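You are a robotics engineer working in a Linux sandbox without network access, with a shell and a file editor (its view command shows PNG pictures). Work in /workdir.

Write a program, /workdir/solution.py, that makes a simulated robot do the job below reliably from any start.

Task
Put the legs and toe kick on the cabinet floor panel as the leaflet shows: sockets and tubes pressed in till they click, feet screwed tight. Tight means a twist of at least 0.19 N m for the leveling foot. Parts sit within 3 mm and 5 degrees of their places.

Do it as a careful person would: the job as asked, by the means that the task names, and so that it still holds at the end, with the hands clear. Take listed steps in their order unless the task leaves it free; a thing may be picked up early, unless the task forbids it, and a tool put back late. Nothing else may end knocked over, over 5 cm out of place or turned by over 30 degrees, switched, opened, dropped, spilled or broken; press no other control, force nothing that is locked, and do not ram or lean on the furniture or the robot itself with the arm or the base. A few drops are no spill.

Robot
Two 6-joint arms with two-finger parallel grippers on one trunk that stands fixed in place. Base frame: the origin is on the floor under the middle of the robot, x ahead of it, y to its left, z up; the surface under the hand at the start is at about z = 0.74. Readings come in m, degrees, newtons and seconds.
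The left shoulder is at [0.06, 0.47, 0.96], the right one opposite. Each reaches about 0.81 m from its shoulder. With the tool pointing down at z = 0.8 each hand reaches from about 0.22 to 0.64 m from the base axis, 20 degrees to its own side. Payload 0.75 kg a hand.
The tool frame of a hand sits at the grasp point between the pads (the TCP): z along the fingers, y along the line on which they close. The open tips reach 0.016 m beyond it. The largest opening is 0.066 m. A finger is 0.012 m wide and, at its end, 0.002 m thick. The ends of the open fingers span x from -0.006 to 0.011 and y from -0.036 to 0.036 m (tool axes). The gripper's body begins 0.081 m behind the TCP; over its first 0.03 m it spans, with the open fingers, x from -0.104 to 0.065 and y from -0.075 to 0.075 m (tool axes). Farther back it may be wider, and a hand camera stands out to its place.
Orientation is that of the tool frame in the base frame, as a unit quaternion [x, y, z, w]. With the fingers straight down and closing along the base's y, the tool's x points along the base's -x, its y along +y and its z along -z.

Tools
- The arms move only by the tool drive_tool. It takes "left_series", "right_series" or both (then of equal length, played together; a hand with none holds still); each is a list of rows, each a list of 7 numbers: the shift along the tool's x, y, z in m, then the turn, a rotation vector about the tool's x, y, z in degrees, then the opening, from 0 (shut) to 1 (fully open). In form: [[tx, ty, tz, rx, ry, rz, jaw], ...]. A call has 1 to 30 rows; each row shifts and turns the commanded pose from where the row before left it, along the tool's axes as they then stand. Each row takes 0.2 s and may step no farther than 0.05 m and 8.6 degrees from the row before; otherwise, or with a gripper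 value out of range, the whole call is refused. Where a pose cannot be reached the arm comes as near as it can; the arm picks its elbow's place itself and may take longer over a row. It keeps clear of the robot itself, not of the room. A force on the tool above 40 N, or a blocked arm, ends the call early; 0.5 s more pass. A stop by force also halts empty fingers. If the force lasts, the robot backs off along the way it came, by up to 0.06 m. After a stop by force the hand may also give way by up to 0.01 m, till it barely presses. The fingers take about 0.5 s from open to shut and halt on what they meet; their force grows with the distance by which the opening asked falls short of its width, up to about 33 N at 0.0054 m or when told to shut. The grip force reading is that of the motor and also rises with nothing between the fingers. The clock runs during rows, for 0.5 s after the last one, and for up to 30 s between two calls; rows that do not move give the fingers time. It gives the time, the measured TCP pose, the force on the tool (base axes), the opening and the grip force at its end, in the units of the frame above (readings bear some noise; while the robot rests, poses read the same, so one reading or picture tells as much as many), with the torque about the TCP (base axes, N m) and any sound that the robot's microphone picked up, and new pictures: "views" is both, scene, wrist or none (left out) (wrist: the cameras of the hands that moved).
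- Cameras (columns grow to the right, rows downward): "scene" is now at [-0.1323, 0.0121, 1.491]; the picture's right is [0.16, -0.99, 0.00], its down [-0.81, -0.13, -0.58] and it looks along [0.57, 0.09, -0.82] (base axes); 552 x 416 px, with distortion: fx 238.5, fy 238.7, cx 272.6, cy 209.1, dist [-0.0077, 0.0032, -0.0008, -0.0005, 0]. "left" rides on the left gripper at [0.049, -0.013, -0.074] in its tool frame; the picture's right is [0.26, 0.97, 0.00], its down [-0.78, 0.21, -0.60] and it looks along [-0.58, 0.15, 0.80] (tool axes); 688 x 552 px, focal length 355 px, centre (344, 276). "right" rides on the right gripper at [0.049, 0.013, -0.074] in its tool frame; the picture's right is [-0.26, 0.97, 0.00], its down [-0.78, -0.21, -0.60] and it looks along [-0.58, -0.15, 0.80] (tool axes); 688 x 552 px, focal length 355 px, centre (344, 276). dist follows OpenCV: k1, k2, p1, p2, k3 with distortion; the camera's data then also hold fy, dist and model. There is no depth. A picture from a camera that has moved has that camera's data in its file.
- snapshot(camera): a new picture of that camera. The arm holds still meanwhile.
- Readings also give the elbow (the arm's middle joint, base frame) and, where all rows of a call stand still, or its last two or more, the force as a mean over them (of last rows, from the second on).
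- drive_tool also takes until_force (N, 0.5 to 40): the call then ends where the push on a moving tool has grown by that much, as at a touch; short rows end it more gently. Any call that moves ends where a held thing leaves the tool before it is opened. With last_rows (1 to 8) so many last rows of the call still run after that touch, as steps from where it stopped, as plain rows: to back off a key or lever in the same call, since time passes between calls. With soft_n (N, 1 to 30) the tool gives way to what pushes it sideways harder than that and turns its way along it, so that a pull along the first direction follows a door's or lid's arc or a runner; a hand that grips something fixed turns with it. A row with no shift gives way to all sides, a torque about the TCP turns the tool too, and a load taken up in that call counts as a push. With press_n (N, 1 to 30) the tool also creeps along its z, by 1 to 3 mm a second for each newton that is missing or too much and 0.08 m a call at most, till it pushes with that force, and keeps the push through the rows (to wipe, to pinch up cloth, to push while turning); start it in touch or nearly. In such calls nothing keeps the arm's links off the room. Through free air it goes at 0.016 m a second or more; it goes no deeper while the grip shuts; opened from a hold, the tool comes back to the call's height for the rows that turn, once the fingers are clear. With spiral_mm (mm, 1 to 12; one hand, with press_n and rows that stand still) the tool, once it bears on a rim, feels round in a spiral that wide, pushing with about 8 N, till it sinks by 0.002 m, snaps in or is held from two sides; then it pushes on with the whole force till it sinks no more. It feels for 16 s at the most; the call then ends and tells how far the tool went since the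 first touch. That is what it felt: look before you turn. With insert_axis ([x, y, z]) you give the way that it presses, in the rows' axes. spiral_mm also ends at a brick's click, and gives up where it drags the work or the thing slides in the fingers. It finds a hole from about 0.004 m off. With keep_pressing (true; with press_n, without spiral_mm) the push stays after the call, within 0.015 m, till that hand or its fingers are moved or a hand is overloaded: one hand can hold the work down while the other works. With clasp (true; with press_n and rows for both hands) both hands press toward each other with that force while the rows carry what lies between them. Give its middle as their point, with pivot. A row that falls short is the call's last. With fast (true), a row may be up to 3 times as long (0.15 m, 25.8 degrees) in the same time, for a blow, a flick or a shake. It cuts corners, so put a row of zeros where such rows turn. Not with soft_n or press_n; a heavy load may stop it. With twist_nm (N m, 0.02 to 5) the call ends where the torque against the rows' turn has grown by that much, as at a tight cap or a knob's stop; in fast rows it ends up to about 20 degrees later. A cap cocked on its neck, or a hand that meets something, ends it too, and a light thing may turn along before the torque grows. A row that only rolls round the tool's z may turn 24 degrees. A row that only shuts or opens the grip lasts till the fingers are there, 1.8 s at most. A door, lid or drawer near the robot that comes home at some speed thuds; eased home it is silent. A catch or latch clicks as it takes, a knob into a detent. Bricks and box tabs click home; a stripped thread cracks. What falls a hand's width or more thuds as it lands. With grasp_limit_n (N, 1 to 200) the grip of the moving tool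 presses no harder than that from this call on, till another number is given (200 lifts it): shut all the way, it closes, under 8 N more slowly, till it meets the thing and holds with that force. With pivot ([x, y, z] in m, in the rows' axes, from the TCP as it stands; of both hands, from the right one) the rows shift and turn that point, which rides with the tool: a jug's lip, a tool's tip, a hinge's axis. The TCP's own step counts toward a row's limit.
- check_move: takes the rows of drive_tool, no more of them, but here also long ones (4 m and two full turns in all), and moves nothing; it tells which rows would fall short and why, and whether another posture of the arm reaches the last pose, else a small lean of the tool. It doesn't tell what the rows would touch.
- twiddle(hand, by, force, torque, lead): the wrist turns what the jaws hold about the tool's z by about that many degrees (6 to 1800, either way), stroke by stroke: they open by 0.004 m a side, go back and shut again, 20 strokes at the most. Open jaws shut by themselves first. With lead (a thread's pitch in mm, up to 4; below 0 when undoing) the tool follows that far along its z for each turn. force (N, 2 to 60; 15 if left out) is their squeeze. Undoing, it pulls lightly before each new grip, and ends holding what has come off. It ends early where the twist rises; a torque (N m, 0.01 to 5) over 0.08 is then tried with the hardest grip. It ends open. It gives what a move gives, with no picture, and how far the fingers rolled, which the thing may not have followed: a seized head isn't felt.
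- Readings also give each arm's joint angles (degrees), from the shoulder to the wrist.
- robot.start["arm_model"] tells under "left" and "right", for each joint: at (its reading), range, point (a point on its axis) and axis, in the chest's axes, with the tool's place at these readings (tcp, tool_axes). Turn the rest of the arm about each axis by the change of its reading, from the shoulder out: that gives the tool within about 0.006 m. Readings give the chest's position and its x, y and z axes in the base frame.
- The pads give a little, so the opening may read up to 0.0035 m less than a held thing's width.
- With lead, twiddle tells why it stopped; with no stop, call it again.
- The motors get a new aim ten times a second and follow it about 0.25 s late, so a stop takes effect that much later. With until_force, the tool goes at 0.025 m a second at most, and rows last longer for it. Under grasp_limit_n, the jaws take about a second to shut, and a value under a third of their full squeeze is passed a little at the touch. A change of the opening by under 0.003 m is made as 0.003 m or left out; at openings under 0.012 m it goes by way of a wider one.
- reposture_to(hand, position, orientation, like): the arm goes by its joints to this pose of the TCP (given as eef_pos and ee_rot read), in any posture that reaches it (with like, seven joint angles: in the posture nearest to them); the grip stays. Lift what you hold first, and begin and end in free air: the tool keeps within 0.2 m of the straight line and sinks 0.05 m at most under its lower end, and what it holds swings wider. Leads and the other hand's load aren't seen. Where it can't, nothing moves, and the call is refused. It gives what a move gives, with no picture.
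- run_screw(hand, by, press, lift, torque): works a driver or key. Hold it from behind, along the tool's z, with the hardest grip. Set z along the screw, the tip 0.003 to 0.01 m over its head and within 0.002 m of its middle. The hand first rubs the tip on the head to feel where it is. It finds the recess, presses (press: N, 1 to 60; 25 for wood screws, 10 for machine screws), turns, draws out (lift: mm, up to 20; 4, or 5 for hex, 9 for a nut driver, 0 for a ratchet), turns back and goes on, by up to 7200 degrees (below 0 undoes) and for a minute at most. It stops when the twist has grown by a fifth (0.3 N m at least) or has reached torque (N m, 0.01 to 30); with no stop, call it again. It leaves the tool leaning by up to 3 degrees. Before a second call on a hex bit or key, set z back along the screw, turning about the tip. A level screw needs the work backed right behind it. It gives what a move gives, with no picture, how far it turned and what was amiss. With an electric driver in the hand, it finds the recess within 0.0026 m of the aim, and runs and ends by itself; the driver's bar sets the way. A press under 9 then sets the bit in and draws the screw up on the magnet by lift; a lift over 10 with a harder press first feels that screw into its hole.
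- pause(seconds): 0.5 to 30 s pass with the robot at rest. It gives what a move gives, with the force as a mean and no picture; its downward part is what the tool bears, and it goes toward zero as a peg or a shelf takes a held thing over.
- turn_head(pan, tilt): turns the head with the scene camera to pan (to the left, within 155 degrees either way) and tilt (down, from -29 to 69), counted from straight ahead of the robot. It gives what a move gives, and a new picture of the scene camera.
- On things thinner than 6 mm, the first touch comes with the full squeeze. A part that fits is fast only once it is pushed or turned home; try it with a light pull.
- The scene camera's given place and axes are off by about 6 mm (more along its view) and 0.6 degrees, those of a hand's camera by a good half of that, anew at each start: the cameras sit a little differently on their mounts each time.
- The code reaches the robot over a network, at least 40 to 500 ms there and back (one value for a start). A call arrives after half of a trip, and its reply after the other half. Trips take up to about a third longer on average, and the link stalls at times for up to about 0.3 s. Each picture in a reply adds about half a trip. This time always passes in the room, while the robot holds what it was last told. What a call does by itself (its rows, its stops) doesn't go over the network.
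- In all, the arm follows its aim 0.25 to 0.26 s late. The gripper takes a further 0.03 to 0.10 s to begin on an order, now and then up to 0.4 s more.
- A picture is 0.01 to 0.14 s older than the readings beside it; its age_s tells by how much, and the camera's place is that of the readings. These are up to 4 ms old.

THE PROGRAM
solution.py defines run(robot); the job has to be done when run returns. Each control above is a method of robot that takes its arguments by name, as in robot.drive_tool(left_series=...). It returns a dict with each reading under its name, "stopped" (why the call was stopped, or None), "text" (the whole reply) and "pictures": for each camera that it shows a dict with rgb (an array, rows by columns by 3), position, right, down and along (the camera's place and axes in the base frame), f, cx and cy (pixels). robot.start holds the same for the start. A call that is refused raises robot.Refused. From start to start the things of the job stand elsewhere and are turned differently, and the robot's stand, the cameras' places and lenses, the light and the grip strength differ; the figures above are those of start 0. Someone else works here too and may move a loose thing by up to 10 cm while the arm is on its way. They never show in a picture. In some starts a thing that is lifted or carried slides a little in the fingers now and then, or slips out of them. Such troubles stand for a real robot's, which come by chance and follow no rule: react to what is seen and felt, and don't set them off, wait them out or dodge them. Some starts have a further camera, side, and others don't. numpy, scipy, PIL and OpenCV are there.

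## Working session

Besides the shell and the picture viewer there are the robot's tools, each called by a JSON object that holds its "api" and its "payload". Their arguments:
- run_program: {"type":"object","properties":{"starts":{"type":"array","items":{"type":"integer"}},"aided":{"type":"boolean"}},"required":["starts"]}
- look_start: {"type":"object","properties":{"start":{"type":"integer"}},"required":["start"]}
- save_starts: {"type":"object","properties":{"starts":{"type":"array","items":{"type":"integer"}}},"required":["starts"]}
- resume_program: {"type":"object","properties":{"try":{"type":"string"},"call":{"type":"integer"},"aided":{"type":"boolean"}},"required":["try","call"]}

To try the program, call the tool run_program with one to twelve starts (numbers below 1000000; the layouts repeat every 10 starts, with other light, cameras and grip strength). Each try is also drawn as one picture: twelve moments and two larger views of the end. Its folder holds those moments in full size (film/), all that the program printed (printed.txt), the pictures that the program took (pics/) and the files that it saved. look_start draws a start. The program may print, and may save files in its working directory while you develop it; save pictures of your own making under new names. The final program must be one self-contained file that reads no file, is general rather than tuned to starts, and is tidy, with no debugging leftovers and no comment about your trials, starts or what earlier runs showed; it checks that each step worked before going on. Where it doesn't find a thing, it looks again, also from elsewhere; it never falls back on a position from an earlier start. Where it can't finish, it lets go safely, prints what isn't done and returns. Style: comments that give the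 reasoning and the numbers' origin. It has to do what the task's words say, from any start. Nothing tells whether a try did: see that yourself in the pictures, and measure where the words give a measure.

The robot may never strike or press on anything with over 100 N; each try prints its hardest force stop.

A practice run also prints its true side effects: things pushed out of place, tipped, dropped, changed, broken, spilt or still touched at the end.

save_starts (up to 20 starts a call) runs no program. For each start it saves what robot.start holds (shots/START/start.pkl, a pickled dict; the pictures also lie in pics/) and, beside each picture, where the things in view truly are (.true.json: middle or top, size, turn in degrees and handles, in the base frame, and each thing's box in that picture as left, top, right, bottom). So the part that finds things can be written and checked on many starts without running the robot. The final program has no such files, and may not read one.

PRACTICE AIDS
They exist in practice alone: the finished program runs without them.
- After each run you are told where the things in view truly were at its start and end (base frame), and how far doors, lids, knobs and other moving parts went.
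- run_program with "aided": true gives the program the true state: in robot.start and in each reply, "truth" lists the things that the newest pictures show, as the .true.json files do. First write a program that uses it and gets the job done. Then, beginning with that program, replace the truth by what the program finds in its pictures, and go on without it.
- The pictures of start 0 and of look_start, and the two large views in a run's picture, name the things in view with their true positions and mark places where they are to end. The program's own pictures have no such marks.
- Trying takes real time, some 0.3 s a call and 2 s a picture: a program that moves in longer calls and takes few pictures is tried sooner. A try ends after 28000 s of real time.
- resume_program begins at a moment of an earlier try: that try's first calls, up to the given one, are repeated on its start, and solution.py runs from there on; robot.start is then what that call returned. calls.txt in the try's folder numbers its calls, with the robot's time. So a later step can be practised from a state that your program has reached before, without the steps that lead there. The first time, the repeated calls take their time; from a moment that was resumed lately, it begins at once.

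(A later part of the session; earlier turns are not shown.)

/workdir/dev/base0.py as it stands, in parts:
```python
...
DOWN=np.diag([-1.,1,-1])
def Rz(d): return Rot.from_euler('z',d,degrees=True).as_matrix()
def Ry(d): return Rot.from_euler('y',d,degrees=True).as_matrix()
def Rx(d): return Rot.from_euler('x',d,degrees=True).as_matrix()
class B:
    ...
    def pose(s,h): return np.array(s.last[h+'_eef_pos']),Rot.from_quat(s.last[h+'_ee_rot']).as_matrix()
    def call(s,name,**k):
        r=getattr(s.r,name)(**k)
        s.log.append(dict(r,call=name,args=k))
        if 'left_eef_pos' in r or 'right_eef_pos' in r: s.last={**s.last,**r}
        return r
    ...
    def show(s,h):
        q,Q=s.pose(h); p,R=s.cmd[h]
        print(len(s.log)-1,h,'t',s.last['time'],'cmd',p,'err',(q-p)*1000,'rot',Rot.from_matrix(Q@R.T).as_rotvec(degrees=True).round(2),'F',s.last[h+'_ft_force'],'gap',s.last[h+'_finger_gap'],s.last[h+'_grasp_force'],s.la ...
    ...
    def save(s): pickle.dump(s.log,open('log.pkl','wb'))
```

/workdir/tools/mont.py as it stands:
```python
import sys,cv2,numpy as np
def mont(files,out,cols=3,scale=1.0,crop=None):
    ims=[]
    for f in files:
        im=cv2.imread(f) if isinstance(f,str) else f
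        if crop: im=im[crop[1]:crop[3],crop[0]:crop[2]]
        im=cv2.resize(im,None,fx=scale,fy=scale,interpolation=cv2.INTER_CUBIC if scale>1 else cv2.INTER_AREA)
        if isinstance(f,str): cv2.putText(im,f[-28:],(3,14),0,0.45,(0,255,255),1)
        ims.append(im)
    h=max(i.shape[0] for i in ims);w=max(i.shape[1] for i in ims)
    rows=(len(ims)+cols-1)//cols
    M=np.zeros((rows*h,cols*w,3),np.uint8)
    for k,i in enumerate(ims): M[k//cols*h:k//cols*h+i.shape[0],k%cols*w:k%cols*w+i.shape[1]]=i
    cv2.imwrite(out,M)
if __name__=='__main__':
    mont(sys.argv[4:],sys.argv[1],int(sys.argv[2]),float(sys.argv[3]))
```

View /workdir/v/a.png

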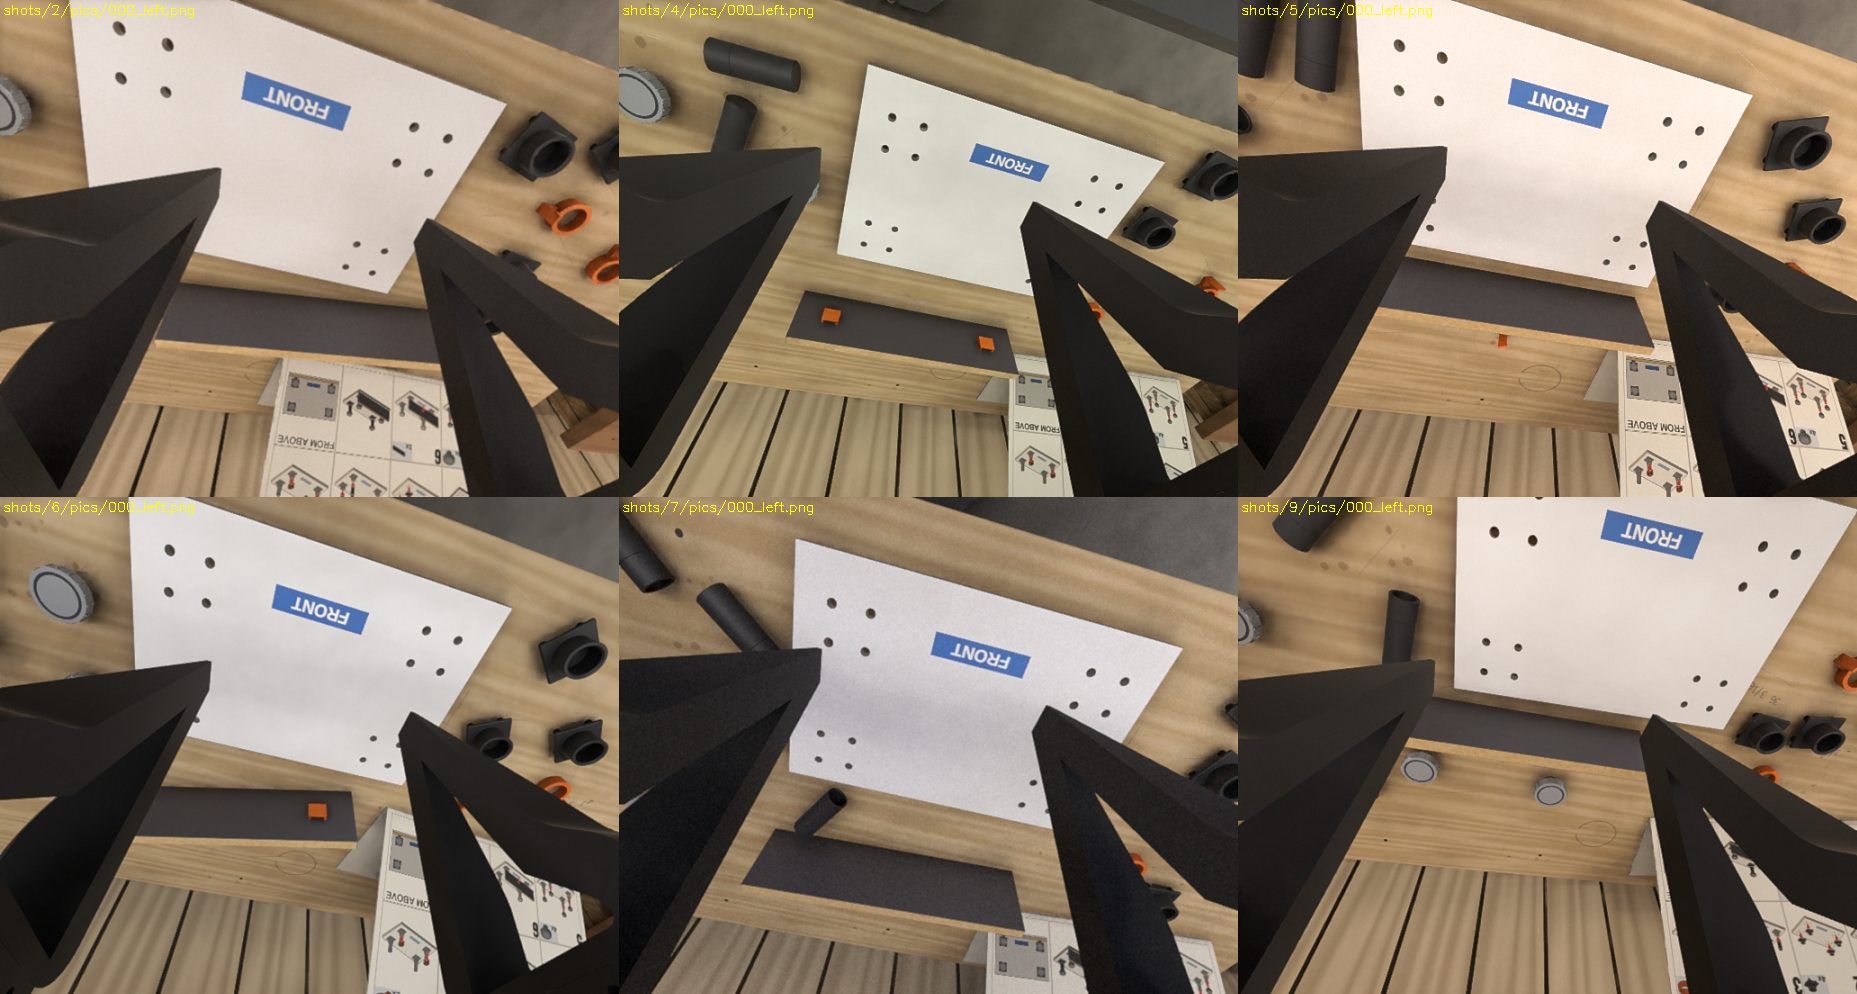

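```bash
cd /workdir; cat > dev/kin0.py <<'E'
SIDE={'left':-1,'right':1}
LIM=np.array([[-175,175],[-104,70],[2,178],[-175,175],[-105,126],[-175,175.]])
def shoulder(h): return np.array([0.06,-0.47*SIDE[h],0.96])
def qread(r,h):
    q=r[h+'_joint angles']; s=SIDE[h]
    return np.array([s*q[0],q[1],q[3],s*q[4],q[5],s*q[6]])
def fk(h,q):
    R=Rz(q[0])@Ry(q[1]); e=shoulder(h)+R@[0.06,0,0.3]
    R=R@Ry(q[2]); w=e+R@[0,0,0.3]
    R=R@Rz(q[3])@Ry(q[4])@Rz(q[5])
    return w+R@[0,0,0.1997],R
def ik(h,p,R):
    w=p-0.1997*R[:,2]-shoulder(h); r=np.hypot(w[0],w[1]); d=np.linalg.norm(w); a=np.hypot(.06,.3); b=.3
    c=(d*d-a*a-b*b)/(2*a*b)
    if abs(c)>1: return None
    bend=np.arccos(c); off=np.arctan2(.06,.3)
    q=np.degrees([np.arctan2(w[1],w[0]),np.arctan2(r,w[2])-np.arctan2(b*np.sin(bend),a+b*np.cos(bend))-off,bend+off])
    M=(Rz(q[0])@Ry(q[1]+q[2])).T@R
    return np.r_[q,np.degrees([np.arctan2(M[1,2],M[0,2]),np.arccos(np.clip(M[2,2],-1,1)),np.arctan2(M[2,1],-M[2,0])])]
def ok(q,m=3): return q is not None and (q>LIM[:,0]+m).all() and (q<LIM[:,1]-m).all() and q[4]>15
def goq(b,h,q1,**k):
    q0=ik(h,*b.cmd[h]); n=1
    while True:
        P=[fk(h,q0+(q1-q0)*t) for t in np.linspace(0,1,n+1)]
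        rows=[[*(A[1].T@(C[0]-A[0])),*Rot.from_matrix(A[1].T@C[1]).as_rotvec(degrees=True),b.jaw[h]] for A,C in zip(P,P[1:])]
        a=np.array(rows)
        if np.linalg.norm(a[:,:3],axis=1).max()<0.04 and np.linalg.norm(a[:,3:6],axis=1).max()<8: break
        n+=1
    rows=a.tolist()+[[0,0,0,0,0,0,b.jaw[h]]]*2
    while rows:
        r=b.call('drive_tool',**{h+'_series':rows[:30]},**(k if len(rows)<=30 else {})); rows=rows[30:]
    b.cmd[h]=P[-1]; b.show(h); return r
E
cat dev/base0.py dev/kin0.py > solution.py; cat >> solution.py <<'E'
def run(robot):
    b=B(robot)
    for h in SIDE:
        p,R=fk(h,qread(robot.start,h)); print(p-b.pose(h)[0],ik(h,*b.pose(h)),qread(robot.start,h))
    c=np.array([t for t in robot.start['truth'] if 'panel' in t['name']][0]['centre'])
    rng=np.random.default_rng(1)
    for h,o in(('left','right'),('right','left')):
        goq(b,o,np.array([0,-20,110,0,80,0.]))
        n=0
        while n<24:
            p=np.array([rng.uniform(.2,.62),-SIDE[h]*rng.uniform(-.05,.6 if h=='left' else .3),rng.uniform(.92,1.05)])
            R=Rz(rng.uniform(-180,180))@Ry(rng.uniform(-45,45))@Rx(rng.uniform(-25,25))@DOWN
            q=ik(h,p,R)
            if not ok(q,6): continue
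            cam=p+R@[0.049,0.013*SIDE[h],-0.074]; al=R@[-0.58,-0.15*SIDE[h],0.8]; dn=R@[-0.78,-0.21*SIDE[h],-0.6]
            v=al-0.25*dn; v/=np.linalg.norm(v); d=c-cam
            if v@d/np.linalg.norm(d)<np.cos(np.radians(16)): continue
            q0=ik(h,*b.cmd[h])
            P=[fk(h,q0+(q-q0)*t) for t in np.linspace(0,1,12)]
            if min(A[0][2] for A in P)<0.9: continue
            goq(b,h,q,views='wrist'); n+=1
    b.save()
E
```

```text
(no output)
```

{"api": "run_program", "payload": {"starts": [1,5,7], "aided": true}}

```text
start 1: the program ran to its end; ended at 187 s after 52 calls; force stops 0; side effects: none; picture: runs/003_start1/film.png
truly, at the start (base frame, m): cabinet floor panel middle [0.425, 0.2, 0.749], turned -90.0 degrees; toe kick clip middle [0.309, 0.465, 0.757], turned -108.0 degrees; toe kick clip middle [0.41, 0.454, 0.757], turned -57.0 degrees; toe kick board middle [0.642, 0.173, 0.789], turned -100.0 degrees; leg socket middle [0.445, 0.597, 0.759], turned 78.0 degrees; leg tube middle [0.324, -0.242, 0.755], turned -22.0 degrees; leveling foot middle [0.537, -0.167, 0.757], turned -157.0 degrees; leg socket middle [0.296, 0.552, 0.759], turned -86.0 degrees; leg tube middle [0.335, -0.078, 0.755], turned 76.0 degrees; leveling foot middle [0.407, -0.239, 0.757], turned 152.0 degrees; leg socket middle [0.56, 0.485, 0.759], turned 61.0 degrees; leg tube middle [0.425, -0.141, 0.755], turned -96.0 degrees; leveling foot middle [0.533, -0.077, 0.757], turned 31.0 degrees; leg socket middle [0.325, 0.688, 0.759], turned 153.0 degrees; leg tube middle [0.57, -0.279, 0.755], turned -113.0 degrees; leveling foot middle [0.639, -0.138, 0.757], turned -89.0 degrees
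truly, at the end (base frame, m): cabinet floor panel middle [0.425, 0.2, 0.749], turned -90.0 degrees; toe kick clip middle [0.309, 0.465, 0.757], turned -108.0 degrees; toe kick clip middle [0.41, 0.454, 0.757], turned -57.0 degrees; toe kick board middle [0.642, 0.173, 0.789], turned -100.0 degrees; leg socket middle [0.445, 0.597, 0.759], turned 78.0 degrees; leg tube middle [0.324, -0.242, 0.755], turned -22.0 degrees; leveling foot middle [0.537, -0.167, 0.757], turned -157.0 degrees; leg socket middle [0.296, 0.552, 0.759], turned -86.0 degrees; leg tube middle [0.335, -0.078, 0.755], turned 76.0 degrees; leg socket middle [0.56, 0.485, 0.759], turned 61.0 degrees; leg tube middle [0.425, -0.141, 0.755], turned -96.0 degrees; leveling foot middle [0.533, -0.077, 0.757], turned 31.0 degrees; leg socket middle [0.325, 0.688, 0.759], turned 153.0 degrees; leg tube middle [0.57, -0.279, 0.755], turned -113.0 degrees; leveling foot middle [0.639, -0.138, 0.757], turned -89.0 degrees
66 0.1 None
35 right t 137.5 cmd [ 0.3912 -0.0538  0.9925] err [-0.4883 -2.9956  0.5421] rot [-0.28 -0.1  -0.08] F [-5.3, -5.0, -2.2] gap 0.066 0.0 None
36 right t 143.1 cmd [ 0.3733 -0.0807  1.0291] err [ 3.0755 -1.1953 -4.8609] rot [-0.41  0.47 -0.42] F [3.6, 4.4, 0.0] gap 0.066 0.0 None
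37 right t 147.6 cmd [ 0.3244 -0.0031  1.026 ] err [ 2.179  -3.7526 -0.5526] rot [-0.51 -0.36  0.01] F [-4.4, -6.8, -2.9] gap 0.066 0.1 None
38 right t 149.4 cmd [ 0.3055 -0.0634  0.969 ] err [ 2.8812 -1.3346 -6.4315] rot [-0.52  0.2  -0.27] F [4.5, 4.6, 0.3] gap 0.066 0.0 None
39 right t 151.3 cmd [0.2611 0.0366 0.9573] err [ 0.3172 -4.0383 -2.2621] rot [-0.61 -0.46 -0.  ] F [-2.1, -4.5, -0.2] gap 0.066 0.0 None
40 right t 154.6 cmd [ 0.3249 -0.2436  1.044 ] err [-1.0563  2.6042  0.1489] rot [0.43 0.02 0.35] F [3.8, 2.1, 2.6] gap 0.066 0.0 None
41 right t 157.7 cmd [0.21   0.0116 1.03  ] err [ 0.0949 -3.9148 -2.0279] rot [-0.4  -0.61  0.06] F [-1.8, -4.9, -1.6] gap 0.066 0.1 None
42 right t 160.4 cmd [0.3224 0.0065 0.9304] err [-1.9566  1.4458  4.7544] rot [ 0.29 -0.21 -0.12] F [0.1, 0.3, 1.4] gap 0.066 0.0 None
43 right t 163.5 cmd [ 0.4269 -0.2604  0.9866] err [-2.0254 -0.3215 -8.6689] rot [-0.08  1.5   0.08] F [0.7, 1.1, -2.6] gap 0.066 0.1 None
44 right t 165.8 cmd [ 0.3541 -0.1657  1.0495] err [ 1.2091 -0.2617 -3.6244] rot [-0.12  0.21 -0.08] F [3.7, 2.3, 2.5] gap 0.066 0.0 None
45 right t 168.1 cmd [ 0.3821 -0.1802  0.9441] err [-1.3512  1.7844  3.5911] rot [ 0.32 -0.32  0.27] F [0.3, 0.2, 1.7] gap 0.066 0.1 None
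46 right t 170.4 cmd [ 0.3062 -0.1209  1.0364] err [-0.147  -2.9499 -8.8915] rot [-0.86  0.4  -0.08] F [0.4, -1.6, -3.0] gap 0.066 0.0 None
47 right t 173.3 cmd [0.2213 0.0291 1.0324] err [ 0.0291 -2.3154 -1.3722] rot [-0.52 -0.36  0.09] F [-2.4, -6.5, -2.8] gap 0.066 0.0 None
48 right t 176.2 cmd [ 0.3242 -0.0206  0.9869] err [-1.8528  2.3598 -8.1668] rot [-0.75  0.69 -0.1 ] F [4.7, 6.8, 0.5] gap 0.066 0.0 None
49 right t 178.5 cmd [0.3402 0.0212 0.9916] err [-3.0404 -0.3582 -1.2761] rot [-0.55 -0.3   0.53] F [-2.5, -2.3, -0.5] gap 0.066 0.1 None
50 right t 181.0 cmd [ 0.2567 -0.1407  1.0432] err [ 2.7977  0.0945 -1.2202] rot [-0.07  0.05 -0.56] F [3.6, 3.5, 1.6] gap 0.066 0.1 None
51 right t 183.7 cmd [0.4333 0.0181 0.9627] err [-1.9537 -0.4864 -0.4798] rot [-0.32  0.15 -0.02] F [-7.5, -5.4, -0.2] gap 0.066 0.1 None
52 right t 187.0 cmd [ 0.2348 -0.0584  0.9418] err [ 3.6809  0.7341 -4.1079] rot [-0.79 -0.41 -0.36] F [2.3, 5.1, -0.5] gap 0.066 0.1 None

start 5: the program ran to its end; ended at 182 s after 51 calls; force stops 0; side effects: none; picture: runs/003_start5/film.png
truly, at the start (base frame, m): cabinet floor panel middle [0.425, 0.1, 0.749], turned -90.0 degrees; toe kick clip middle [0.679, 0.096, 0.757], turned 115.0 degrees; toe kick clip middle [0.505, 0.495, 0.757], turned -78.0 degrees; toe kick board middle [0.601, 0.1, 0.789], turned -90.0 degrees; leg socket middle [0.405, 0.459, 0.759], turned -68.0 degrees; leg tube middle [0.462, -0.247, 0.755], turned -152.0 degrees; leveling foot middle [0.554, -0.2, 0.757], turned -149.0 degrees; leg socket middle [0.328, 0.37, 0.759], turned -160.0 degrees; leg tube middle [0.351, -0.124, 0.755], turned 80.0 degrees; leveling foot middle [0.656, -0.146, 0.757], turned -42.0 degrees; leg socket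 middle [0.392, 0.608, 0.759], turned 96.0 degrees; leg tube middle [0.355, -0.179, 0.755], turned -111.0 degrees; leveling foot middle [0.331, -0.25, 0.757], turned -71.0 degrees; leg socket middle [0.538, 0.415, 0.759], turned 1.0 degrees; leg tube middle [0.351, -0.337, 0.755], turned 103.0 degrees; leveling foot middle [0.513, -0.374, 0.757], turned 39.0 degrees
truly, at the end (base frame, m): cabinet floor panel middle [0.425, 0.1, 0.749], turned -90.0 degrees; toe kick clip middle [0.505, 0.495, 0.757], turned -78.0 degrees; toe kick board middle [0.601, 0.1, 0.789], turned -90.0 degrees; leg socket middle [0.405, 0.459, 0.759], turned -68.0 degrees; leg tube middle [0.462, -0.247, 0.755], turned -152.0 degrees; leveling foot middle [0.554, -0.2, 0.757], turned -149.0 degrees; leg socket middle [0.328, 0.37, 0.759], turned -160.0 degrees; leg tube middle [0.351, -0.124, 0.755], turned 80.0 degrees; leveling foot middle [0.656, -0.146, 0.757], turned -42.0 degrees; leg socket middle [0.392, 0.608, 0.759], turned 96.0 degrees; leg tube middle [0.355, -0.179, 0.755], turned -111.0 degrees; leveling foot middle [0.331, -0.25, 0.757], turned -71.0 degrees; leg socket middle [0.538, 0.415, 0.759], turned 1.0 degrees; leg tube middle [0.351, -0.337, 0.755], turned 103.0 degrees; leveling foot middle [0.513, -0.374, 0.757], turned 39.0 degrees
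t 122.4 cmd [ 0.3067 -0.0708  0.9554] err [ 1.4478 -2.4471 -0.1822] rot [-0.41 -0.54  0.25] F [-3.1, -4.8, -1.2] gap 0.066 0.0 None
35 right t 127.9 cmd [0.4522 0.0068 0.9696] err [-3.305   0.7191 -0.8068] rot [-0.26  0.24  0.53] F [-3.8, -3.8, 0.5] gap 0.066 0.2 None
36 right t 133.4 cmd [ 0.2497 -0.1751  0.9518] err [ 2.2618 -0.4783 -0.6629] rot [ 0.01  0.16 -0.33] F [2.8, 4.0, -0.5] gap 0.066 0.0 None
37 right t 136.3 cmd [0.2448 0.0463 0.9768] err [ 1.425  -0.7734 -0.8691] rot [-0.82 -0.3   0.13] F [-3.6, -9.1, -2.1] gap 0.066 0.1 None
38 right t 138.7 cmd [0.2923 0.0323 0.9809] err [ -1.0447   2.124  -11.392 ] rot [-1.46  0.21 -0.15] F [2.7, 7.0, 0.7] gap 0.066 0.0 None
39 right t 142.9 cmd [ 0.3082 -0.0054  1.0451] err [ -1.6722   1.9144 -12.4908] rot [-1.63  0.26 -0.11] F [-0.3, 0.4, -2.3] gap 0.066 0.0 None
40 right t 147.3 cmd [ 0.4162 -0.2825  1.0461] err [ 0.5054  1.296  -1.9148] rot [0.21 0.42 0.48] F [5.2, 0.8, 1.9] gap 0.066 0.0 None
41 right t 150.2 cmd [ 0.3767 -0.0227  0.9617] err [-1.1307  0.6636  0.1867] rot [-0.23 -0.2   0.4 ] F [-6.5, -5.9, -1.6] gap 0.066 0.1 None
42 right t 152.6 cmd [ 0.3096 -0.0567  1.0426] err [ 2.789   1.2486 -6.513 ] rot [-1.02  0.28  0.06] F [4.7, 5.3, 2.4] gap 0.066 0.0 None
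43 right t 156.1 cmd [ 0.3044 -0.1865  1.0029] err [-0.0271  1.7734 -1.3584] rot [-0.35  0.23  0.08] F [3.0, 3.4, 1.1] gap 0.066 0.1 None
44 right t 158.2 cmd [ 0.2595 -0.2456  0.9606] err [-0.1731  2.2756  0.5038] rot [ 0.05 -0.07 -0.08] F [2.6, 2.8, 1.1] gap 0.066 0.1 None
45 right t 160.8 cmd [ 0.3912 -0.0538  0.9925] err [-0.1883 -2.0956  1.6421] rot [-0.54 -0.11  0.02] F [-4.2, -4.8, -2.1] gap 0.066 0.0 None
46 right t 163.1 cmd [ 0.2704 -0.1298  0.9344] err [ 1.3312 -0.1877 -2.5749] rot [-0.61  0.07 -0.56] F [3.1, 4.5, -0.4] gap 0.066 0.0 None
47 right t 167.8 cmd [ 0.3733 -0.0807  1.0291] err [-3.7245 -1.7953 -1.0609] rot [-0.36  0.28 -0.08] F [-3.5, -3.2, -1.2] gap 0.066 0.0 None
48 right t 170.3 cmd [ 0.3892 -0.0969  1.0392] err [-0.6135 -3.4855 -0.5103] rot [-0.23 -0.22 -0.08] F [-2.3, -3.6, -1.5] gap 0.066 0.1 None
49 right t 173.9 cmd [ 0.5609 -0.2811  0.9956] err [-0.0709 -0.5337 -0.1797] rot [-0.09  0.17  0.14] F [-5.6, -1.4, -1.2] gap 0.066 0.1 None
50 right t 176.2 cmd [ 0.4989 -0.2192  1.0319] err [ 3.5229  0.6897 -8.8795] rot [-0.01  1.2  -0.71] F [11.0, 5.0, 2.5] gap 0.066 0.0 None
51 right t 181.7 cmd [ 0.4385 -0.0636  1.0282] err [  3.0017  -0.6154 -10.3742] rot [-0.83  0.51 -0.03] F [7.7, 5.7, 0.7] gap 0.066 0.0 None

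start 7: the program ran to its end; ended at 185 s after 52 calls; force stops 0; side effects: none; picture: runs/003_start7/film.png
truly, at the start (base frame, m): cabinet floor panel middle [0.425, 0.2, 0.749], turned -90.0 degrees; toe kick clip middle [0.61, 0.52, 0.757], turned 58.0 degrees; toe kick clip middle [0.516, 0.547, 0.757], turned 170.0 degrees; toe kick board middle [0.691, 0.175, 0.789], turned -88.0 degrees; leg socket middle [0.329, 0.517, 0.759], turned -111.0 degrees; leg tube middle [0.389, -0.041, 0.755], turned 137.0 degrees; leveling foot middle [0.5, -0.036, 0.757], turned 89.0 degrees; leg socket middle [0.419, 0.536, 0.759], turned 160.0 degrees; leg tube middle [0.521, -0.127, 0.755], turned 158.0 degrees; leveling foot middle [0.366, -0.238, 0.757], turned -143.0 degrees; leg socket middle [0.658, 0.601, 0.759], turned 92.0 degrees; leg tube middle [0.62, 0.054, 0.755], turned -120.0 degrees; leveling foot middle [0.493, -0.291, 0.757], turned -84.0 degrees; leg socket middle [0.455, 0.656, 0.759], turned 33.0 degrees; leg tube middle [0.334, -0.148, 0.755], turned 131.0 degrees; leveling foot middle [0.669, -0.175, 0.757], turned 119.0 degrees
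truly, at the end (base frame, m): cabinet floor panel middle [0.425, 0.2, 0.749], turned -90.0 degrees; toe kick clip middle [0.61, 0.52, 0.757], turned 58.0 degrees; toe kick clip middle [0.516, 0.547, 0.757], turned 170.0 degrees; toe kick board middle [0.691, 0.175, 0.789], turned -88.0 degrees; leg socket middle [0.329, 0.517, 0.759], turned -111.0 degrees; leg tube middle [0.389, -0.041, 0.755], turned 137.0 degrees; leveling foot middle [0.5, -0.036, 0.757], turned 89.0 degrees; leg socket middle [0.419, 0.536, 0.759], turned 160.0 degrees; leg tube middle [0.521, -0.127, 0.755], turned 158.0 degrees; leveling foot middle [0.366, -0.238, 0.757], turned -143.0 degrees; leg socket middle [0.658, 0.601, 0.759], turned 92.0 degrees; leg tube middle [0.62, 0.054, 0.755], turned -120.0 degrees; leveling foot middle [0.493, -0.291, 0.757], turned -84.0 degrees; leg socket middle [0.455, 0.656, 0.759], turned 33.0 degrees; leg tube middle [0.334, -0.148, 0.755], turned 131.0 degrees; leveling foot middle [0.669, -0.175, 0.757], turned 119.0 degrees
0.0 None
35 right t 135.8 cmd [ 0.3912 -0.0538  0.9925] err [-0.5883 -0.5956  2.1421] rot [-0.1   0.14 -0.25] F [-4.9, -4.6, -2.3] gap 0.066 0.1 None
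36 right t 141.5 cmd [ 0.3733 -0.0807  1.0291] err [ 4.5755 -1.1953 -6.1609] rot [-0.69  0.38 -0.27] F [3.7, 3.6, -0.7] gap 0.066 0.1 None
37 right t 146.0 cmd [ 0.3244 -0.0031  1.026 ] err [ 3.879  -4.8526  0.0474] rot [-0.52 -0.51 -0.1 ] F [-3.6, -5.6, -2.4] gap 0.066 0.0 None
38 right t 147.9 cmd [ 0.3055 -0.0634  0.969 ] err [ 0.1812 -2.0346 -3.9315] rot [-0.93  0.25  0.21] F [3.2, 3.9, -0.6] gap 0.066 0.1 None
39 right t 149.7 cmd [0.2611 0.0366 0.9573] err [-1.7828 -4.0383 -3.3621] rot [-0.78 -0.42 -0.1 ] F [-1.3, -5.5, -0.3] gap 0.066 0.1 None
40 right t 153.0 cmd [ 0.3249 -0.2436  1.044 ] err [-1.0563  2.4042 -2.1511] rot [0.41 0.31 0.27] F [3.7, 2.1, 1.1] gap 0.066 0.0 None
41 right t 156.1 cmd [0.21   0.0116 1.03  ] err [-1.3051 -7.0148 -0.0279] rot [-0.49 -0.61  0.43] F [-1.8, -6.0, -1.8] gap 0.066 0.1 None
42 right t 158.8 cmd [0.3224 0.0065 0.9304] err [-0.2566  0.7458  4.8544] rot [-0.01 -0.46 -0.06] F [-0.1, 0.5, 1.6] gap 0.066 0.0 None
43 right t 161.8 cmd [ 0.4269 -0.2604  0.9866] err [-2.3254  1.8785 -7.3689] rot [-0.04  1.15  0.14] F [1.1, 0.9, -2.3] gap 0.066 0.0 None
44 right t 164.1 cmd [ 0.3541 -0.1657  1.0495] err [ 0.1091  2.0383 -3.5244] rot [-0.39  0.47  0.31] F [3.8, 3.5, 0.4] gap 0.066 0.0 None
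45 right t 166.3 cmd [ 0.3821 -0.1802  0.9441] err [-1.8512  1.9844  5.2911] rot [ 0.5  -0.28  0.2 ] F [0.7, 0.2, 1.7] gap 0.066 0.1 None
46 right t 168.6 cmd [ 0.3062 -0.1209  1.0364] err [ 0.553  -2.5499 -8.9915] rot [-0.63  0.47  0.02] F [0.1, -0.3, -2.6] gap 0.066 0.0 None
47 right t 171.4 cmd [0.2213 0.0291 1.0324] err [ 1.1291 -3.2154 -0.8722] rot [-0.52 -0.36  0.09] F [-2.3, -6.0, -1.7] gap 0.066 0.1 None
48 right t 174.2 cmd [ 0.3242 -0.0206  0.9869] err [-2.1528  0.6598 -9.0668] rot [-0.93  0.29  0.22] F [3.3, 5.9, 0.7] gap 0.066 0.1 None
49 right t 176.5 cmd [0.3402 0.0212 0.9916] err [-2.8404 -0.8582 -1.5761] rot [-0.41 -0.36  0.6 ] F [-4.8, -5.6, -0.8] gap 0.066 0.1 None
50 right t 178.9 cmd [ 0.2567 -0.1407  1.0432] err [ 4.5977 -0.6055 -4.4202] rot [-0.35  0.28 -0.62] F [2.6, 3.4, 2.4] gap 0.066 0.1 None
51 right t 181.6 cmd [0.4333 0.0181 0.9627] err [-3.3537 -0.7864 -2.1798] rot [-0.43  0.27 -0.25] F [-6.9, -6.9, -1.3] gap 0.066 0.0 None
52 right t 184.9 cmd [ 0.2348 -0.0584  0.9418] err [ 4.5809  0.1341 -4.0079] rot [-0.94 -0.2  -0.  ] F [2.1, 5.2, -0.9] gap 0.066 0.1 None
```

```bash
cd /workdir; ls -lt --time-style=full-iso runs/*/log.pkl; head -30 runs/003*/printed.txt
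```

```text
-rw-r--r-- 1 agent agent 57952704 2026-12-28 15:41:54.568416924 +0000 runs/003_start1/log.pkl
-rw-r--r-- 1 agent agent 57944748 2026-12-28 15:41:51.608416799 +0000 runs/003_start5/log.pkl
-rw-r--r-- 1 agent agent 57952692 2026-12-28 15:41:48.960416687 +0000 runs/003_start7/log.pkl
-rw-r--r-- 1 agent agent 20829475 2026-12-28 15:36:40.116403661 +0000 runs/002_start0/log.pkl
==> runs/003_start1/printed.txt <==
[ 0.0002 -0.0001 -0.0004] [-51.6114  15.488   78.0926   0.0143  87.7258 -51.383 ] [-51.6  15.6  78.   -0.   87.8 -51.3]
[ 0.0002  0.0003 -0.0003] [51.2703 13.4442 77.9262  0.0498 89.8467 51.0404] [51.3 13.5 77.9  0.  89.8 51.1]
1 right t 3.3 cmd [ 0.3485 -0.47    1.0658] err [ 0.5469  1.4    -2.6629] rot [ 0.93  0.48 -0.15] F [4.4, 0.3, 1.4] gap 0.066 0.1 None
2 left t 5.8 cmd [0.2496 0.1842 0.9322] err [ 2.8958 -0.5715 -1.1663] rot [ 0.25 -0.17  0.04] F [1.9, -4.3, -0.4] gap 0.066 0.2 None
3 left t 10.3 cmd [0.3141 0.3246 1.0247] err [-0.2498 -0.7327 -0.2083] rot [-0.66  0.05  0.04] F [3.2, -1.5, 1.4] gap 0.066 0.1 None
4 left t 14.0 cmd [0.2826 0.1083 0.9842] err [-0.6323  2.7297  0.2793] rot [ 0.01 -0.2  -0.35] F [-2.4, 4.7, -1.9] gap 0.066 0.1 None
5 left t 16.5 cmd [0.2732 0.2654 0.9689] err [-0.9412 -1.2826 -0.1186] rot [-0.32 -0.24 -0.39] F [2.9, -2.3, 0.7] gap 0.066 0.0 None
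6 left t 19.4 cmd [0.2085 0.0572 0.9604] err [0.8282 1.9539 0.8741] rot [ 0.15 -0.11 -0.14] F [-2.2, 6.3, -1.7] gap 0.066 0.0 None
7 left t 22.9 cmd [0.3556 0.1624 1.0132] err [ 0.2143  0.6606 -8.6128] rot [0.97 0.46 0.14] F [0.6, 0.4, -2.6] gap 0.066 0.1 None
8 left t 27.8 cmd [0.3809 0.1312 1.0047] err [ 2.6078  0.8912 -4.3452] rot [0.13 0.39 0.72] F [2.8, -3.7, -0.7] gap 0.066 0.1 None
9 left t 29.9 cmd [0.3817 0.1277 0.9646] err [-0.1027  2.3254  0.7782] rot [-0.01  0.16 -0.04] F [-2.6, 5.5, 0.1] gap 0.066 0.0 None
10 left t 32.2 cmd [0.325  0.2017 0.9418] err [-0.3581 -3.1972 -0.6448] rot [ 0.23  0.08 -0.42] F [1.7, -3.9, -1.0] gap 0.066 0.0 None
11 left t 34.7 cmd [0.4282 0.356  0.9957] err [-2.831  -1.4792 -7.3523] rot [-0.54  1.04  0.02] F [-0.7, -1.5, -1.6] gap 0.066 0.0 None
12 left t 37.2 cmd [0.3292 0.1758 0.9448] err [2.324  0.4787 4.8378] rot [-0.83 -0.47  0.31] F [1.2, 0.2, 2.4] gap 0.066 0.0 None
14 left t 47.1 cmd [0.3533 0.286  1.0207] err [-0.3745 -1.4728 -0.7329] rot [-0.22  0.09 -0.71] F [2.0, -1.3, 0.3] gap 0.066 0.0 None
15 left t 53.6 cmd [0.5378 0.375  0.9993] err [-0.0593 -1.9338 -1.5682] rot [-0.67  0.54  0.21] F [-2.2, -0.4, 0.7] gap 0.066 0.0 None
16 left t 58.8 cmd [0.2217 0.1981 1.0005] err [ 1.1316 -0.3129 -0.2   ] rot [-0.12 -0.25  0.29] F [0.3, -4.2, 0.3] gap 0.066 0.2 None
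17 left t 61.4 cmd [0.4037 0.2414 0.9391] err [-4.2015  0.9957 -0.3435] rot [-0.2   0.57  0.16] F [-3.2, 1.5, -0.9] gap 0.066 0.1 None
19 left t 70.3 cmd [0.3347 0.2504 0.9658] err [ 1.6193 -0.7512  0.5487] rot [-0.31  0.05 -0.14] F [4.6, -2.8, -0.7] gap 0.066 0.1 None
20 left t 77.3 cmd [0.3503 0.2717 0.9618] err [-3.6186 -0.9345 -0.1628] rot [-0.63  0.17  0.17] F [-3.6, 1.4, -1.3] gap 0.066 0.1 None
21 left t 82.0 cmd [0.2338 0.1912 0.9725] err [ 0.8703  2.0509 -0.0883] rot [ 0.08 -0.05  0.08] F [-1.8, 3.9, -1.6] gap 0.066 0.1 None
22 left t 85.5 cmd [0.3859 0.3383 1.038 ] err [-0.8405 -1.419  -0.828 ] rot [-0.44  0.37 -0.01] F [3.6, -2.1, 0.9] gap 0.066 0.1 None
23 left t 89.2 cmd [0.3412 0.0716 1.0069] err [-1.0453  0.1653 -0.2334] rot [-0.01  0.03  0.26] F [-3.3, 9.6, -1.8] gap 0.066 0.1 None
24 left t 93.7 cmd [0.4406 0.4996 1.008 ] err [ 0.605  -0.8774 -6.9879] rot [-1.11  0.84  0.2 ] F [4.5, 1.9, 0.3] gap 0.066 0.1 None
25 left t 100.4 cmd [0.3502 0.2332 0.9582] err [ 1.8508  0.5886 -0.7658] rot [-0.45  0.15 -0.2 ] F [3.9, -1.0, -0.6] gap 0.066 0.0 None
26 left t 106.9 cmd [0.3815 0.4543 0.9726] err [-2.4262 -3.7924 -2.1701] rot [-1.06  0.56  0.41] F [-3.7, -2.3, -0.1] gap 0.066 0.0 None
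27 left t 110.8 cmd [0.4605 0.1427 1.0298] err [-0.9774  0.6889  0.8194] rot [-0.41  0.59  0.52] F [-6.6, 5.7, -3.5] gap 0.066 0.0 None
28 left t 117.2 cmd [0.3485 0.47   1.0658] err [ 0.2469 -1.4    -2.4629] rot [-0.73  0.48 -0.87] F [4.3, -0.6, 2.3] gap 0.066 0.1 None
29 right t 121.1 cmd [ 0.2087 -0.111   1.0089] err [ 1.0283 -0.3356  3.5462] rot [ 0.17 -0.83 -0.37] F [0.1, -0.2, 2.0] gap 0.066 0.0 None
30 right t 124.2 cmd [ 0.4483 -0.09    0.9244] err [-3.1457 -0.9894 -0.4882] rot [-0.14  0.3  -0.28] F [-5.6, -3.2, 0.8] gap 0.066 0.1 None

==> runs/003_start5/printed.txt <==
[ 0.0006 -0.0007 -0.    ] [-54.4567  29.142   53.8631   0.0164  98.3935 -54.2253] [-54.4  29.3  53.6  -0.1  98.4 -54.1]
[ 0.0005  0.0001 -0.0002] [40.1378  5.3845 88.9129 -0.0096 86.759  40.0238] [40.1  5.5 88.8  0.  86.8 40. ]
1 right t 2.7 cmd [ 0.3485 -0.47    1.0658] err [ 0.2469  0.8    -1.2629] rot [0.91 0.36 0.08] F [4.3, 0.2, 1.8] gap 0.066 0.0 None
2 left t 6.1 cmd [0.2855 0.1205 1.0175] err [ 1.7488 -0.5037 -2.4474] rot [ 0.17 -0.09  0.75] F [1.8, -6.0, 0.3] gap 0.066 0.1 None
3 left t 10.9 cmd [0.3211 0.0135 1.0163] err [-3.7978  1.0848  0.5772] rot [ 0.28 -0.15 -0.62] F [-2.3, 4.6, -1.2] gap 0.066 0.0 None
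5 left t 19.6 cmd [0.4605 0.1125 0.9719] err [-2.8346  0.2881  0.1922] rot [-0.35  0.41  0.26] F [-6.2, 5.3, -1.2] gap 0.066 0.1 None
6 left t 23.9 cmd [0.3141 0.3246 1.0247] err [-0.5498 -1.1327 -0.4083] rot [-0.81  0.03 -0.56] F [3.1, -2.0, 0.8] gap 0.066 0.1 None
7 left t 27.7 cmd [0.2826 0.1083 0.9842] err [-0.8323  2.4297  1.3793] rot [-0.01  0.14 -0.23] F [-2.7, 5.7, -1.8] gap 0.066 0.1 None
8 left t 31.0 cmd [0.3556 0.1624 1.0132] err [-1.9857 -0.1394  1.0872] rot [-0.48 -0.13  0.25] F [-5.4, 4.2, -3.2] gap 0.066 0.0 None
9 left t 33.5 cmd [0.3024 0.1415 1.0444] err [ 1.8369 -0.2779 -1.1209] rot [ 0.27  0.22 -0.1 ] F [3.1, -5.6, 2.7] gap 0.066 0.0 None
10 left t 38.8 cmd [0.3809 0.1312 1.0047] err [-3.1922  0.8912  1.0548] rot [-0.28  0.12 -0.13] F [-3.4, 4.5, -1.1] gap 0.066 0.0 None
11 left t 41.2 cmd [0.325  0.2017 0.9418] err [ 2.6419  0.2028 -0.1448] rot [ 0.18 -0.1   0.18] F [2.8, -3.9, -1.1] gap 0.066 0.1 None
12 left t 44.1 cmd [0.4545 0.0898 1.0105] err [-2.4658 -1.3829  1.7145] rot [-0.22  0.13 -0.09] F [-7.5, 6.3, -2.6] gap 0.066 0.1 None
13 left t 46.0 cmd [0.4638 0.1763 1.0254] err [ 1.4799 -1.2364 -5.1   ] rot [0.   0.72 0.11] F [6.9, -4.9, 2.2] gap 0.066 0.1 None
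14 left t 48.5 cmd [0.3986 0.3246 0.9672] err [ 1.2446 -2.4738 -1.6331] rot [-0.78  0.42 -0.07] F [5.6, -0.7, -0.6] gap 0.066 0.1 None
15 left t 51.0 cmd [0.5378 0.375  0.9993] err [-0.7593 -1.4338 -1.6682] rot [-0.96  0.37 -0.03] F [-11.4, -0.6, -2.4] gap 0.066 0.0 None
16 left t 53.7 cmd [0.4286 0.1928 1.0175] err [ 2.2278 -1.4128 -5.5309] rot [-0.07  0.84  0.33] F [7.2, -5.2, 2.6] gap 0.066 0.0 None
17 left t 57.2 cmd [0.2217 0.1981 1.0005] err [ 1.8316 -0.0129  0.6   ] rot [-0.37 -0.37  0.33] F [1.4, -4.2, 1.2] gap 0.066 0.2 None
18 left t 59.9 cmd [0.4037 0.2414 0.9391] err [-2.7015  0.1957 -0.2435] rot [-0.4   0.29  0.17] F [-4.6, 1.8, 0.1] gap 0.066 0.1 None
19 left t 62.4 cmd [0.3503 0.2717 0.9618] err [-2.7186  0.8655 -6.2628] rot [ 0.28  0.94 -0.44] F [-1.0, 1.3, -3.8] gap 0.066 0.1 None
20 left t 64.9 cmd [0.4316 0.0706 0.9318] err [-1.3754  1.0731  1.463 ] rot [-0.14  0.21  0.48] F [-5.3, 5.7, -1.1] gap 0.066 0.1 None
21 left t 68.4 cmd [0.3859 0.3383 1.038 ] err [ 0.7595 -1.219  -1.328 ] rot [-0.5   0.11 -0.73] F [3.7, -2.0, 1.5] gap 0.066 0.1 None
22 left t 71.1 cmd [0.3575 0.1282 1.0088] err [-1.3121  4.2143  0.0443] rot [-0.02  0.12 -0.07] F [-2.9, 2.6, -1.1] gap 0.066 0.1 None
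23 left t 74.6 cmd [0.3412 0.0716 1.0069] err [0.9547 0.6653 1.7666] rot [-0.13 -0.28  0.24] F [-4.2, 9.9, -2.1] gap 0.066 0.0 None
24 left t 78.2 cmd [0.2554 0.2235 0.9588] err [ 0.161  -2.0607  2.0243] rot [-0.18 -0.57 -0.43] F [1.8, -3.2, 0.7] gap 0.066 0.0 None
25 left t 81.6 cmd [0.3343 0.0266 1.039 ] err [0.2406 1.581  1.6192] rot [-0.03 -0.23  0.57] F [-4.3, 11.2, -4.1] gap 0.066 0.0 None
26 left t 85.2 cmd [0.488  0.2361 0.9842] err [ 1.1014 -0.4217 -7.6919] rot [-0.24  0.94  0.31] F [7.3, -2.5, 0.9] gap 0.066 0.0 None
27 left t 91.5 cmd [0.3485 0.47   1.0658] err [ 0.4469 -0.6    -2.7629] rot [-1.24  0.13 -0.34] F [2.9, 0.4, 1.0] gap 0.066 0.0 None
28 right t 95.7 cmd [ 0.3383 -0.2789  0.9628] err [1.5208 0.0553 3.9887] rot [ 0.17 -0.35 -0.43] F [0.2, -0.2, 2.0] gap 0.066 0.1 None
29 right t 101.4 cmd [0.4185 0.0268 0.9424] err [ 1.3348 -1.6301 -1.0801] rot [-0.41 -0.16  0.22] F [-5.2, -8.1, -1.3] gap 0.066 0.0 None

==> runs/003_start7/printed.txt <==
[-0.0002 -0.0004 -0.0001] [-50.8749  11.8068  83.8022  -0.0427  85.6084 -50.7566] [-50.9  11.9  83.7  -0.1  85.7 -50.7]
[0.0004 0.0004 0.0001] [50.7312 10.2248 78.1182 -0.0503 92.8018 50.5001] [50.7 10.3 78.   0.  92.8 50.5]
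1 right t 3.1 cmd [ 0.3485 -0.47    1.0658] err [-1.7531  0.     -2.8629] rot [ 1.15  0.36 -0.01] F [4.3, 0.4, 2.2] gap 0.066 0.0 None
2 left t 5.6 cmd [0.2496 0.1842 0.9322] err [ 1.9958  0.1285 -0.5663] rot [ 0.33 -0.    0.03] F [2.9, -5.4, -0.8] gap 0.066 0.0 None
3 left t 10.1 cmd [0.3141 0.3246 1.0247] err [ 0.1502 -0.6327  0.2917] rot [-0.37 -0.04 -0.15] F [3.2, -2.6, 1.3] gap 0.066 0.0 None
4 left t 13.7 cmd [0.2826 0.1083 0.9842] err [-0.6323  3.2297  0.2793] rot [ 0.24 -0.19 -0.23] F [-2.0, 5.1, -0.9] gap 0.066 0.2 None
5 left t 16.2 cmd [0.2732 0.2654 0.9689] err [-0.5412 -1.2826  1.4814] rot [-0.04 -0.22 -0.87] F [2.7, -2.8, 0.6] gap 0.066 0.0 None
6 left t 19.0 cmd [0.2085 0.0572 0.9604] err [-0.0718  1.2539 -0.7259] rot [ 0.13 -0.1  -0.15] F [-1.6, 6.6, -1.9] gap 0.066 0.1 None
7 left t 22.5 cmd [0.3556 0.1624 1.0132] err [-0.4857 -2.2394 -9.7128] rot [1.01 0.72 0.11] F [0.9, -1.0, -2.4] gap 0.066 0.1 None
8 left t 27.3 cmd [0.3809 0.1312 1.0047] err [ 2.0078  0.1912 -4.8452] rot [0.42 0.44 1.03] F [3.7, -5.5, 0.4] gap 0.066 0.0 None
9 left t 29.4 cmd [0.3817 0.1277 0.9646] err [0.1973 3.2254 0.2782] rot [0.18 0.12 0.15] F [-1.4, 5.3, 0.4] gap 0.066 0.0 None
10 left t 31.6 cmd [0.325  0.2017 0.9418] err [ 0.2419 -1.9972 -0.7448] rot [ 0.39 -0.01 -0.49] F [2.3, -5.0, -0.1] gap 0.066 0.0 None
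11 left t 34.1 cmd [0.4282 0.356  0.9957] err [-3.731  -0.6792 -5.5523] rot [-0.37  0.95 -0.21] F [-2.0, 0.9, -2.1] gap 0.066 0.1 None
12 left t 36.5 cmd [0.3292 0.1758 0.9448] err [ 1.224  -1.0213  6.5378] rot [-0.64 -0.48  0.  ] F [0.3, -1.1, 1.8] gap 0.066 0.1 None
14 left t 46.4 cmd [0.3533 0.286  1.0207] err [-0.4745 -2.8728 -0.4329] rot [-0.2   0.38 -0.6 ] F [4.1, -0.7, 1.4] gap 0.066 0.1 None
15 left t 52.9 cmd [0.5378 0.375  0.9993] err [ 0.1407 -2.9338 -3.9682] rot [-0.65  0.99  0.06] F [-10.0, -1.6, -2.0] gap 0.066 0.2 None
16 left t 57.9 cmd [0.2217 0.1981 1.0005] err [ 0.9316 -0.1129  0.7   ] rot [ 0.14 -0.36  0.27] F [1.8, -4.2, 1.0] gap 0.066 0.1 None
17 left t 60.6 cmd [0.4037 0.2414 0.9391] err [-5.4015  0.0957  0.7565] rot [0.04 0.6  0.09] F [-4.5, 2.3, 0.1] gap 0.066 0.0 None
19 left t 69.2 cmd [0.3347 0.2504 0.9658] err [ 0.6193  0.1488 -0.9513] rot [-0.19  0.09  0.04] F [4.4, -1.0, -0.5] gap 0.066 0.1 None
20 left t 76.1 cmd [0.3503 0.2717 0.9618] err [-4.1186 -1.2345  0.3372] rot [-0.28  0.26  0.28] F [-3.3, 2.0, -1.0] gap 0.066 0.1 None
21 left t 80.8 cmd [0.2338 0.1912 0.9725] err [ 1.1703  2.1509 -0.0883] rot [-0.27 -0.08  0.16] F [-1.0, 4.6, -1.7] gap 0.066 0.1 None
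22 left t 84.3 cmd [0.3859 0.3383 1.038 ] err [-1.9405  0.381  -5.228 ] rot [-0.21  0.91  0.04] F [2.8, -0.8, -0.2] gap 0.066 0.1 None
23 left t 87.9 cmd [0.3412 0.0716 1.0069] err [1.4547 0.0653 2.3666] rot [ 0.09 -0.16  0.23] F [-4.1, 9.5, -2.0] gap 0.066 0.1 None
24 left t 92.4 cmd [0.4406 0.4996 1.008 ] err [ 2.105  -2.0774 -7.9879] rot [-1.2   1.21 -0.17] F [6.4, 2.1, -0.4] gap 0.066 0.0 None
25 left t 99.1 cmd [0.3502 0.2332 0.9582] err [ 2.9508  1.5886 -0.4658] rot [-0.36  0.38 -0.26] F [5.2, -1.5, -0.5] gap 0.066 0.0 None
26 left t 105.5 cmd [0.3815 0.4543 0.9726] err [-3.6262 -5.1924 -3.3701] rot [-1.    0.25 -0.19] F [-3.4, -1.1, 0.0] gap 0.066 0.0 None
27 left t 109.4 cmd [0.4605 0.1427 1.0298] err [-0.0774  0.3889  1.2194] rot [-0.4   0.59  0.39] F [-6.5, 5.7, -3.3] gap 0.066 0.0 None
28 left t 115.8 cmd [0.3485 0.47   1.0658] err [ 0.8469 -0.2    -2.9629] rot [-0.87  0.36 -0.54] F [3.5, -0.5, 2.7] gap 0.066 0.1 None
29 right t 119.8 cmd [ 0.2087 -0.111   1.0089] err [ 1.2283 -2.1356  3.4462] rot [ 0.4  -0.96 -0.27] F [0.8, 0.4, 1.9] gap 0.066 0.1 None
30 right t 122.8 cmd [ 0.4483 -0.09    0.9244] err [ 1.3543 -0.6894 -2.1882] rot [ 0.05  0.26 -0.21] F [-4.0, -2.3, 1.4] gap 0.066 0.0 None
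```

```bash
cd /workdir; df -h /workdir | tail -1
cat > tools/calib1.py <<'E'
import pickle,sys,numpy as np,cv2
from scipy.spatial.transform import Rotation as Rot
sys.path.insert(0,'tools')
from mont import mont
np.set_printoptions(precision=4,suppress=True,linewidth=200)
L=pickle.load(open('runs/003_start1/log.pkl','rb'))
ims=[]
for r in L[1:]:
    for h,p in r.get('pictures',{}).items():
        im=p['rgb'][...,::-1].copy()
        Rc=np.c_[p['right'],p['down'],p['along']]
        X=np.array([[.425+a*.13,.2+b*.19,.758] for a,b in[(-1,-1),(-1,1),(1,1),(1,-1)]])
        x=(X-p['position'])@Rc; u=x[:,:2]/x[:,2:]*p['f']+[p['cx'],p['cy']]
        cv2.polylines(im,[u.astype(np.int32)],True,(0,0,255),2)
        ims.append(im)
mont(ims[::4],'v/a.png',4,0.6)
E
python3 tools/calib1.py
```

```text
/dev/vda        252G  1.7G   80G   3% /
```

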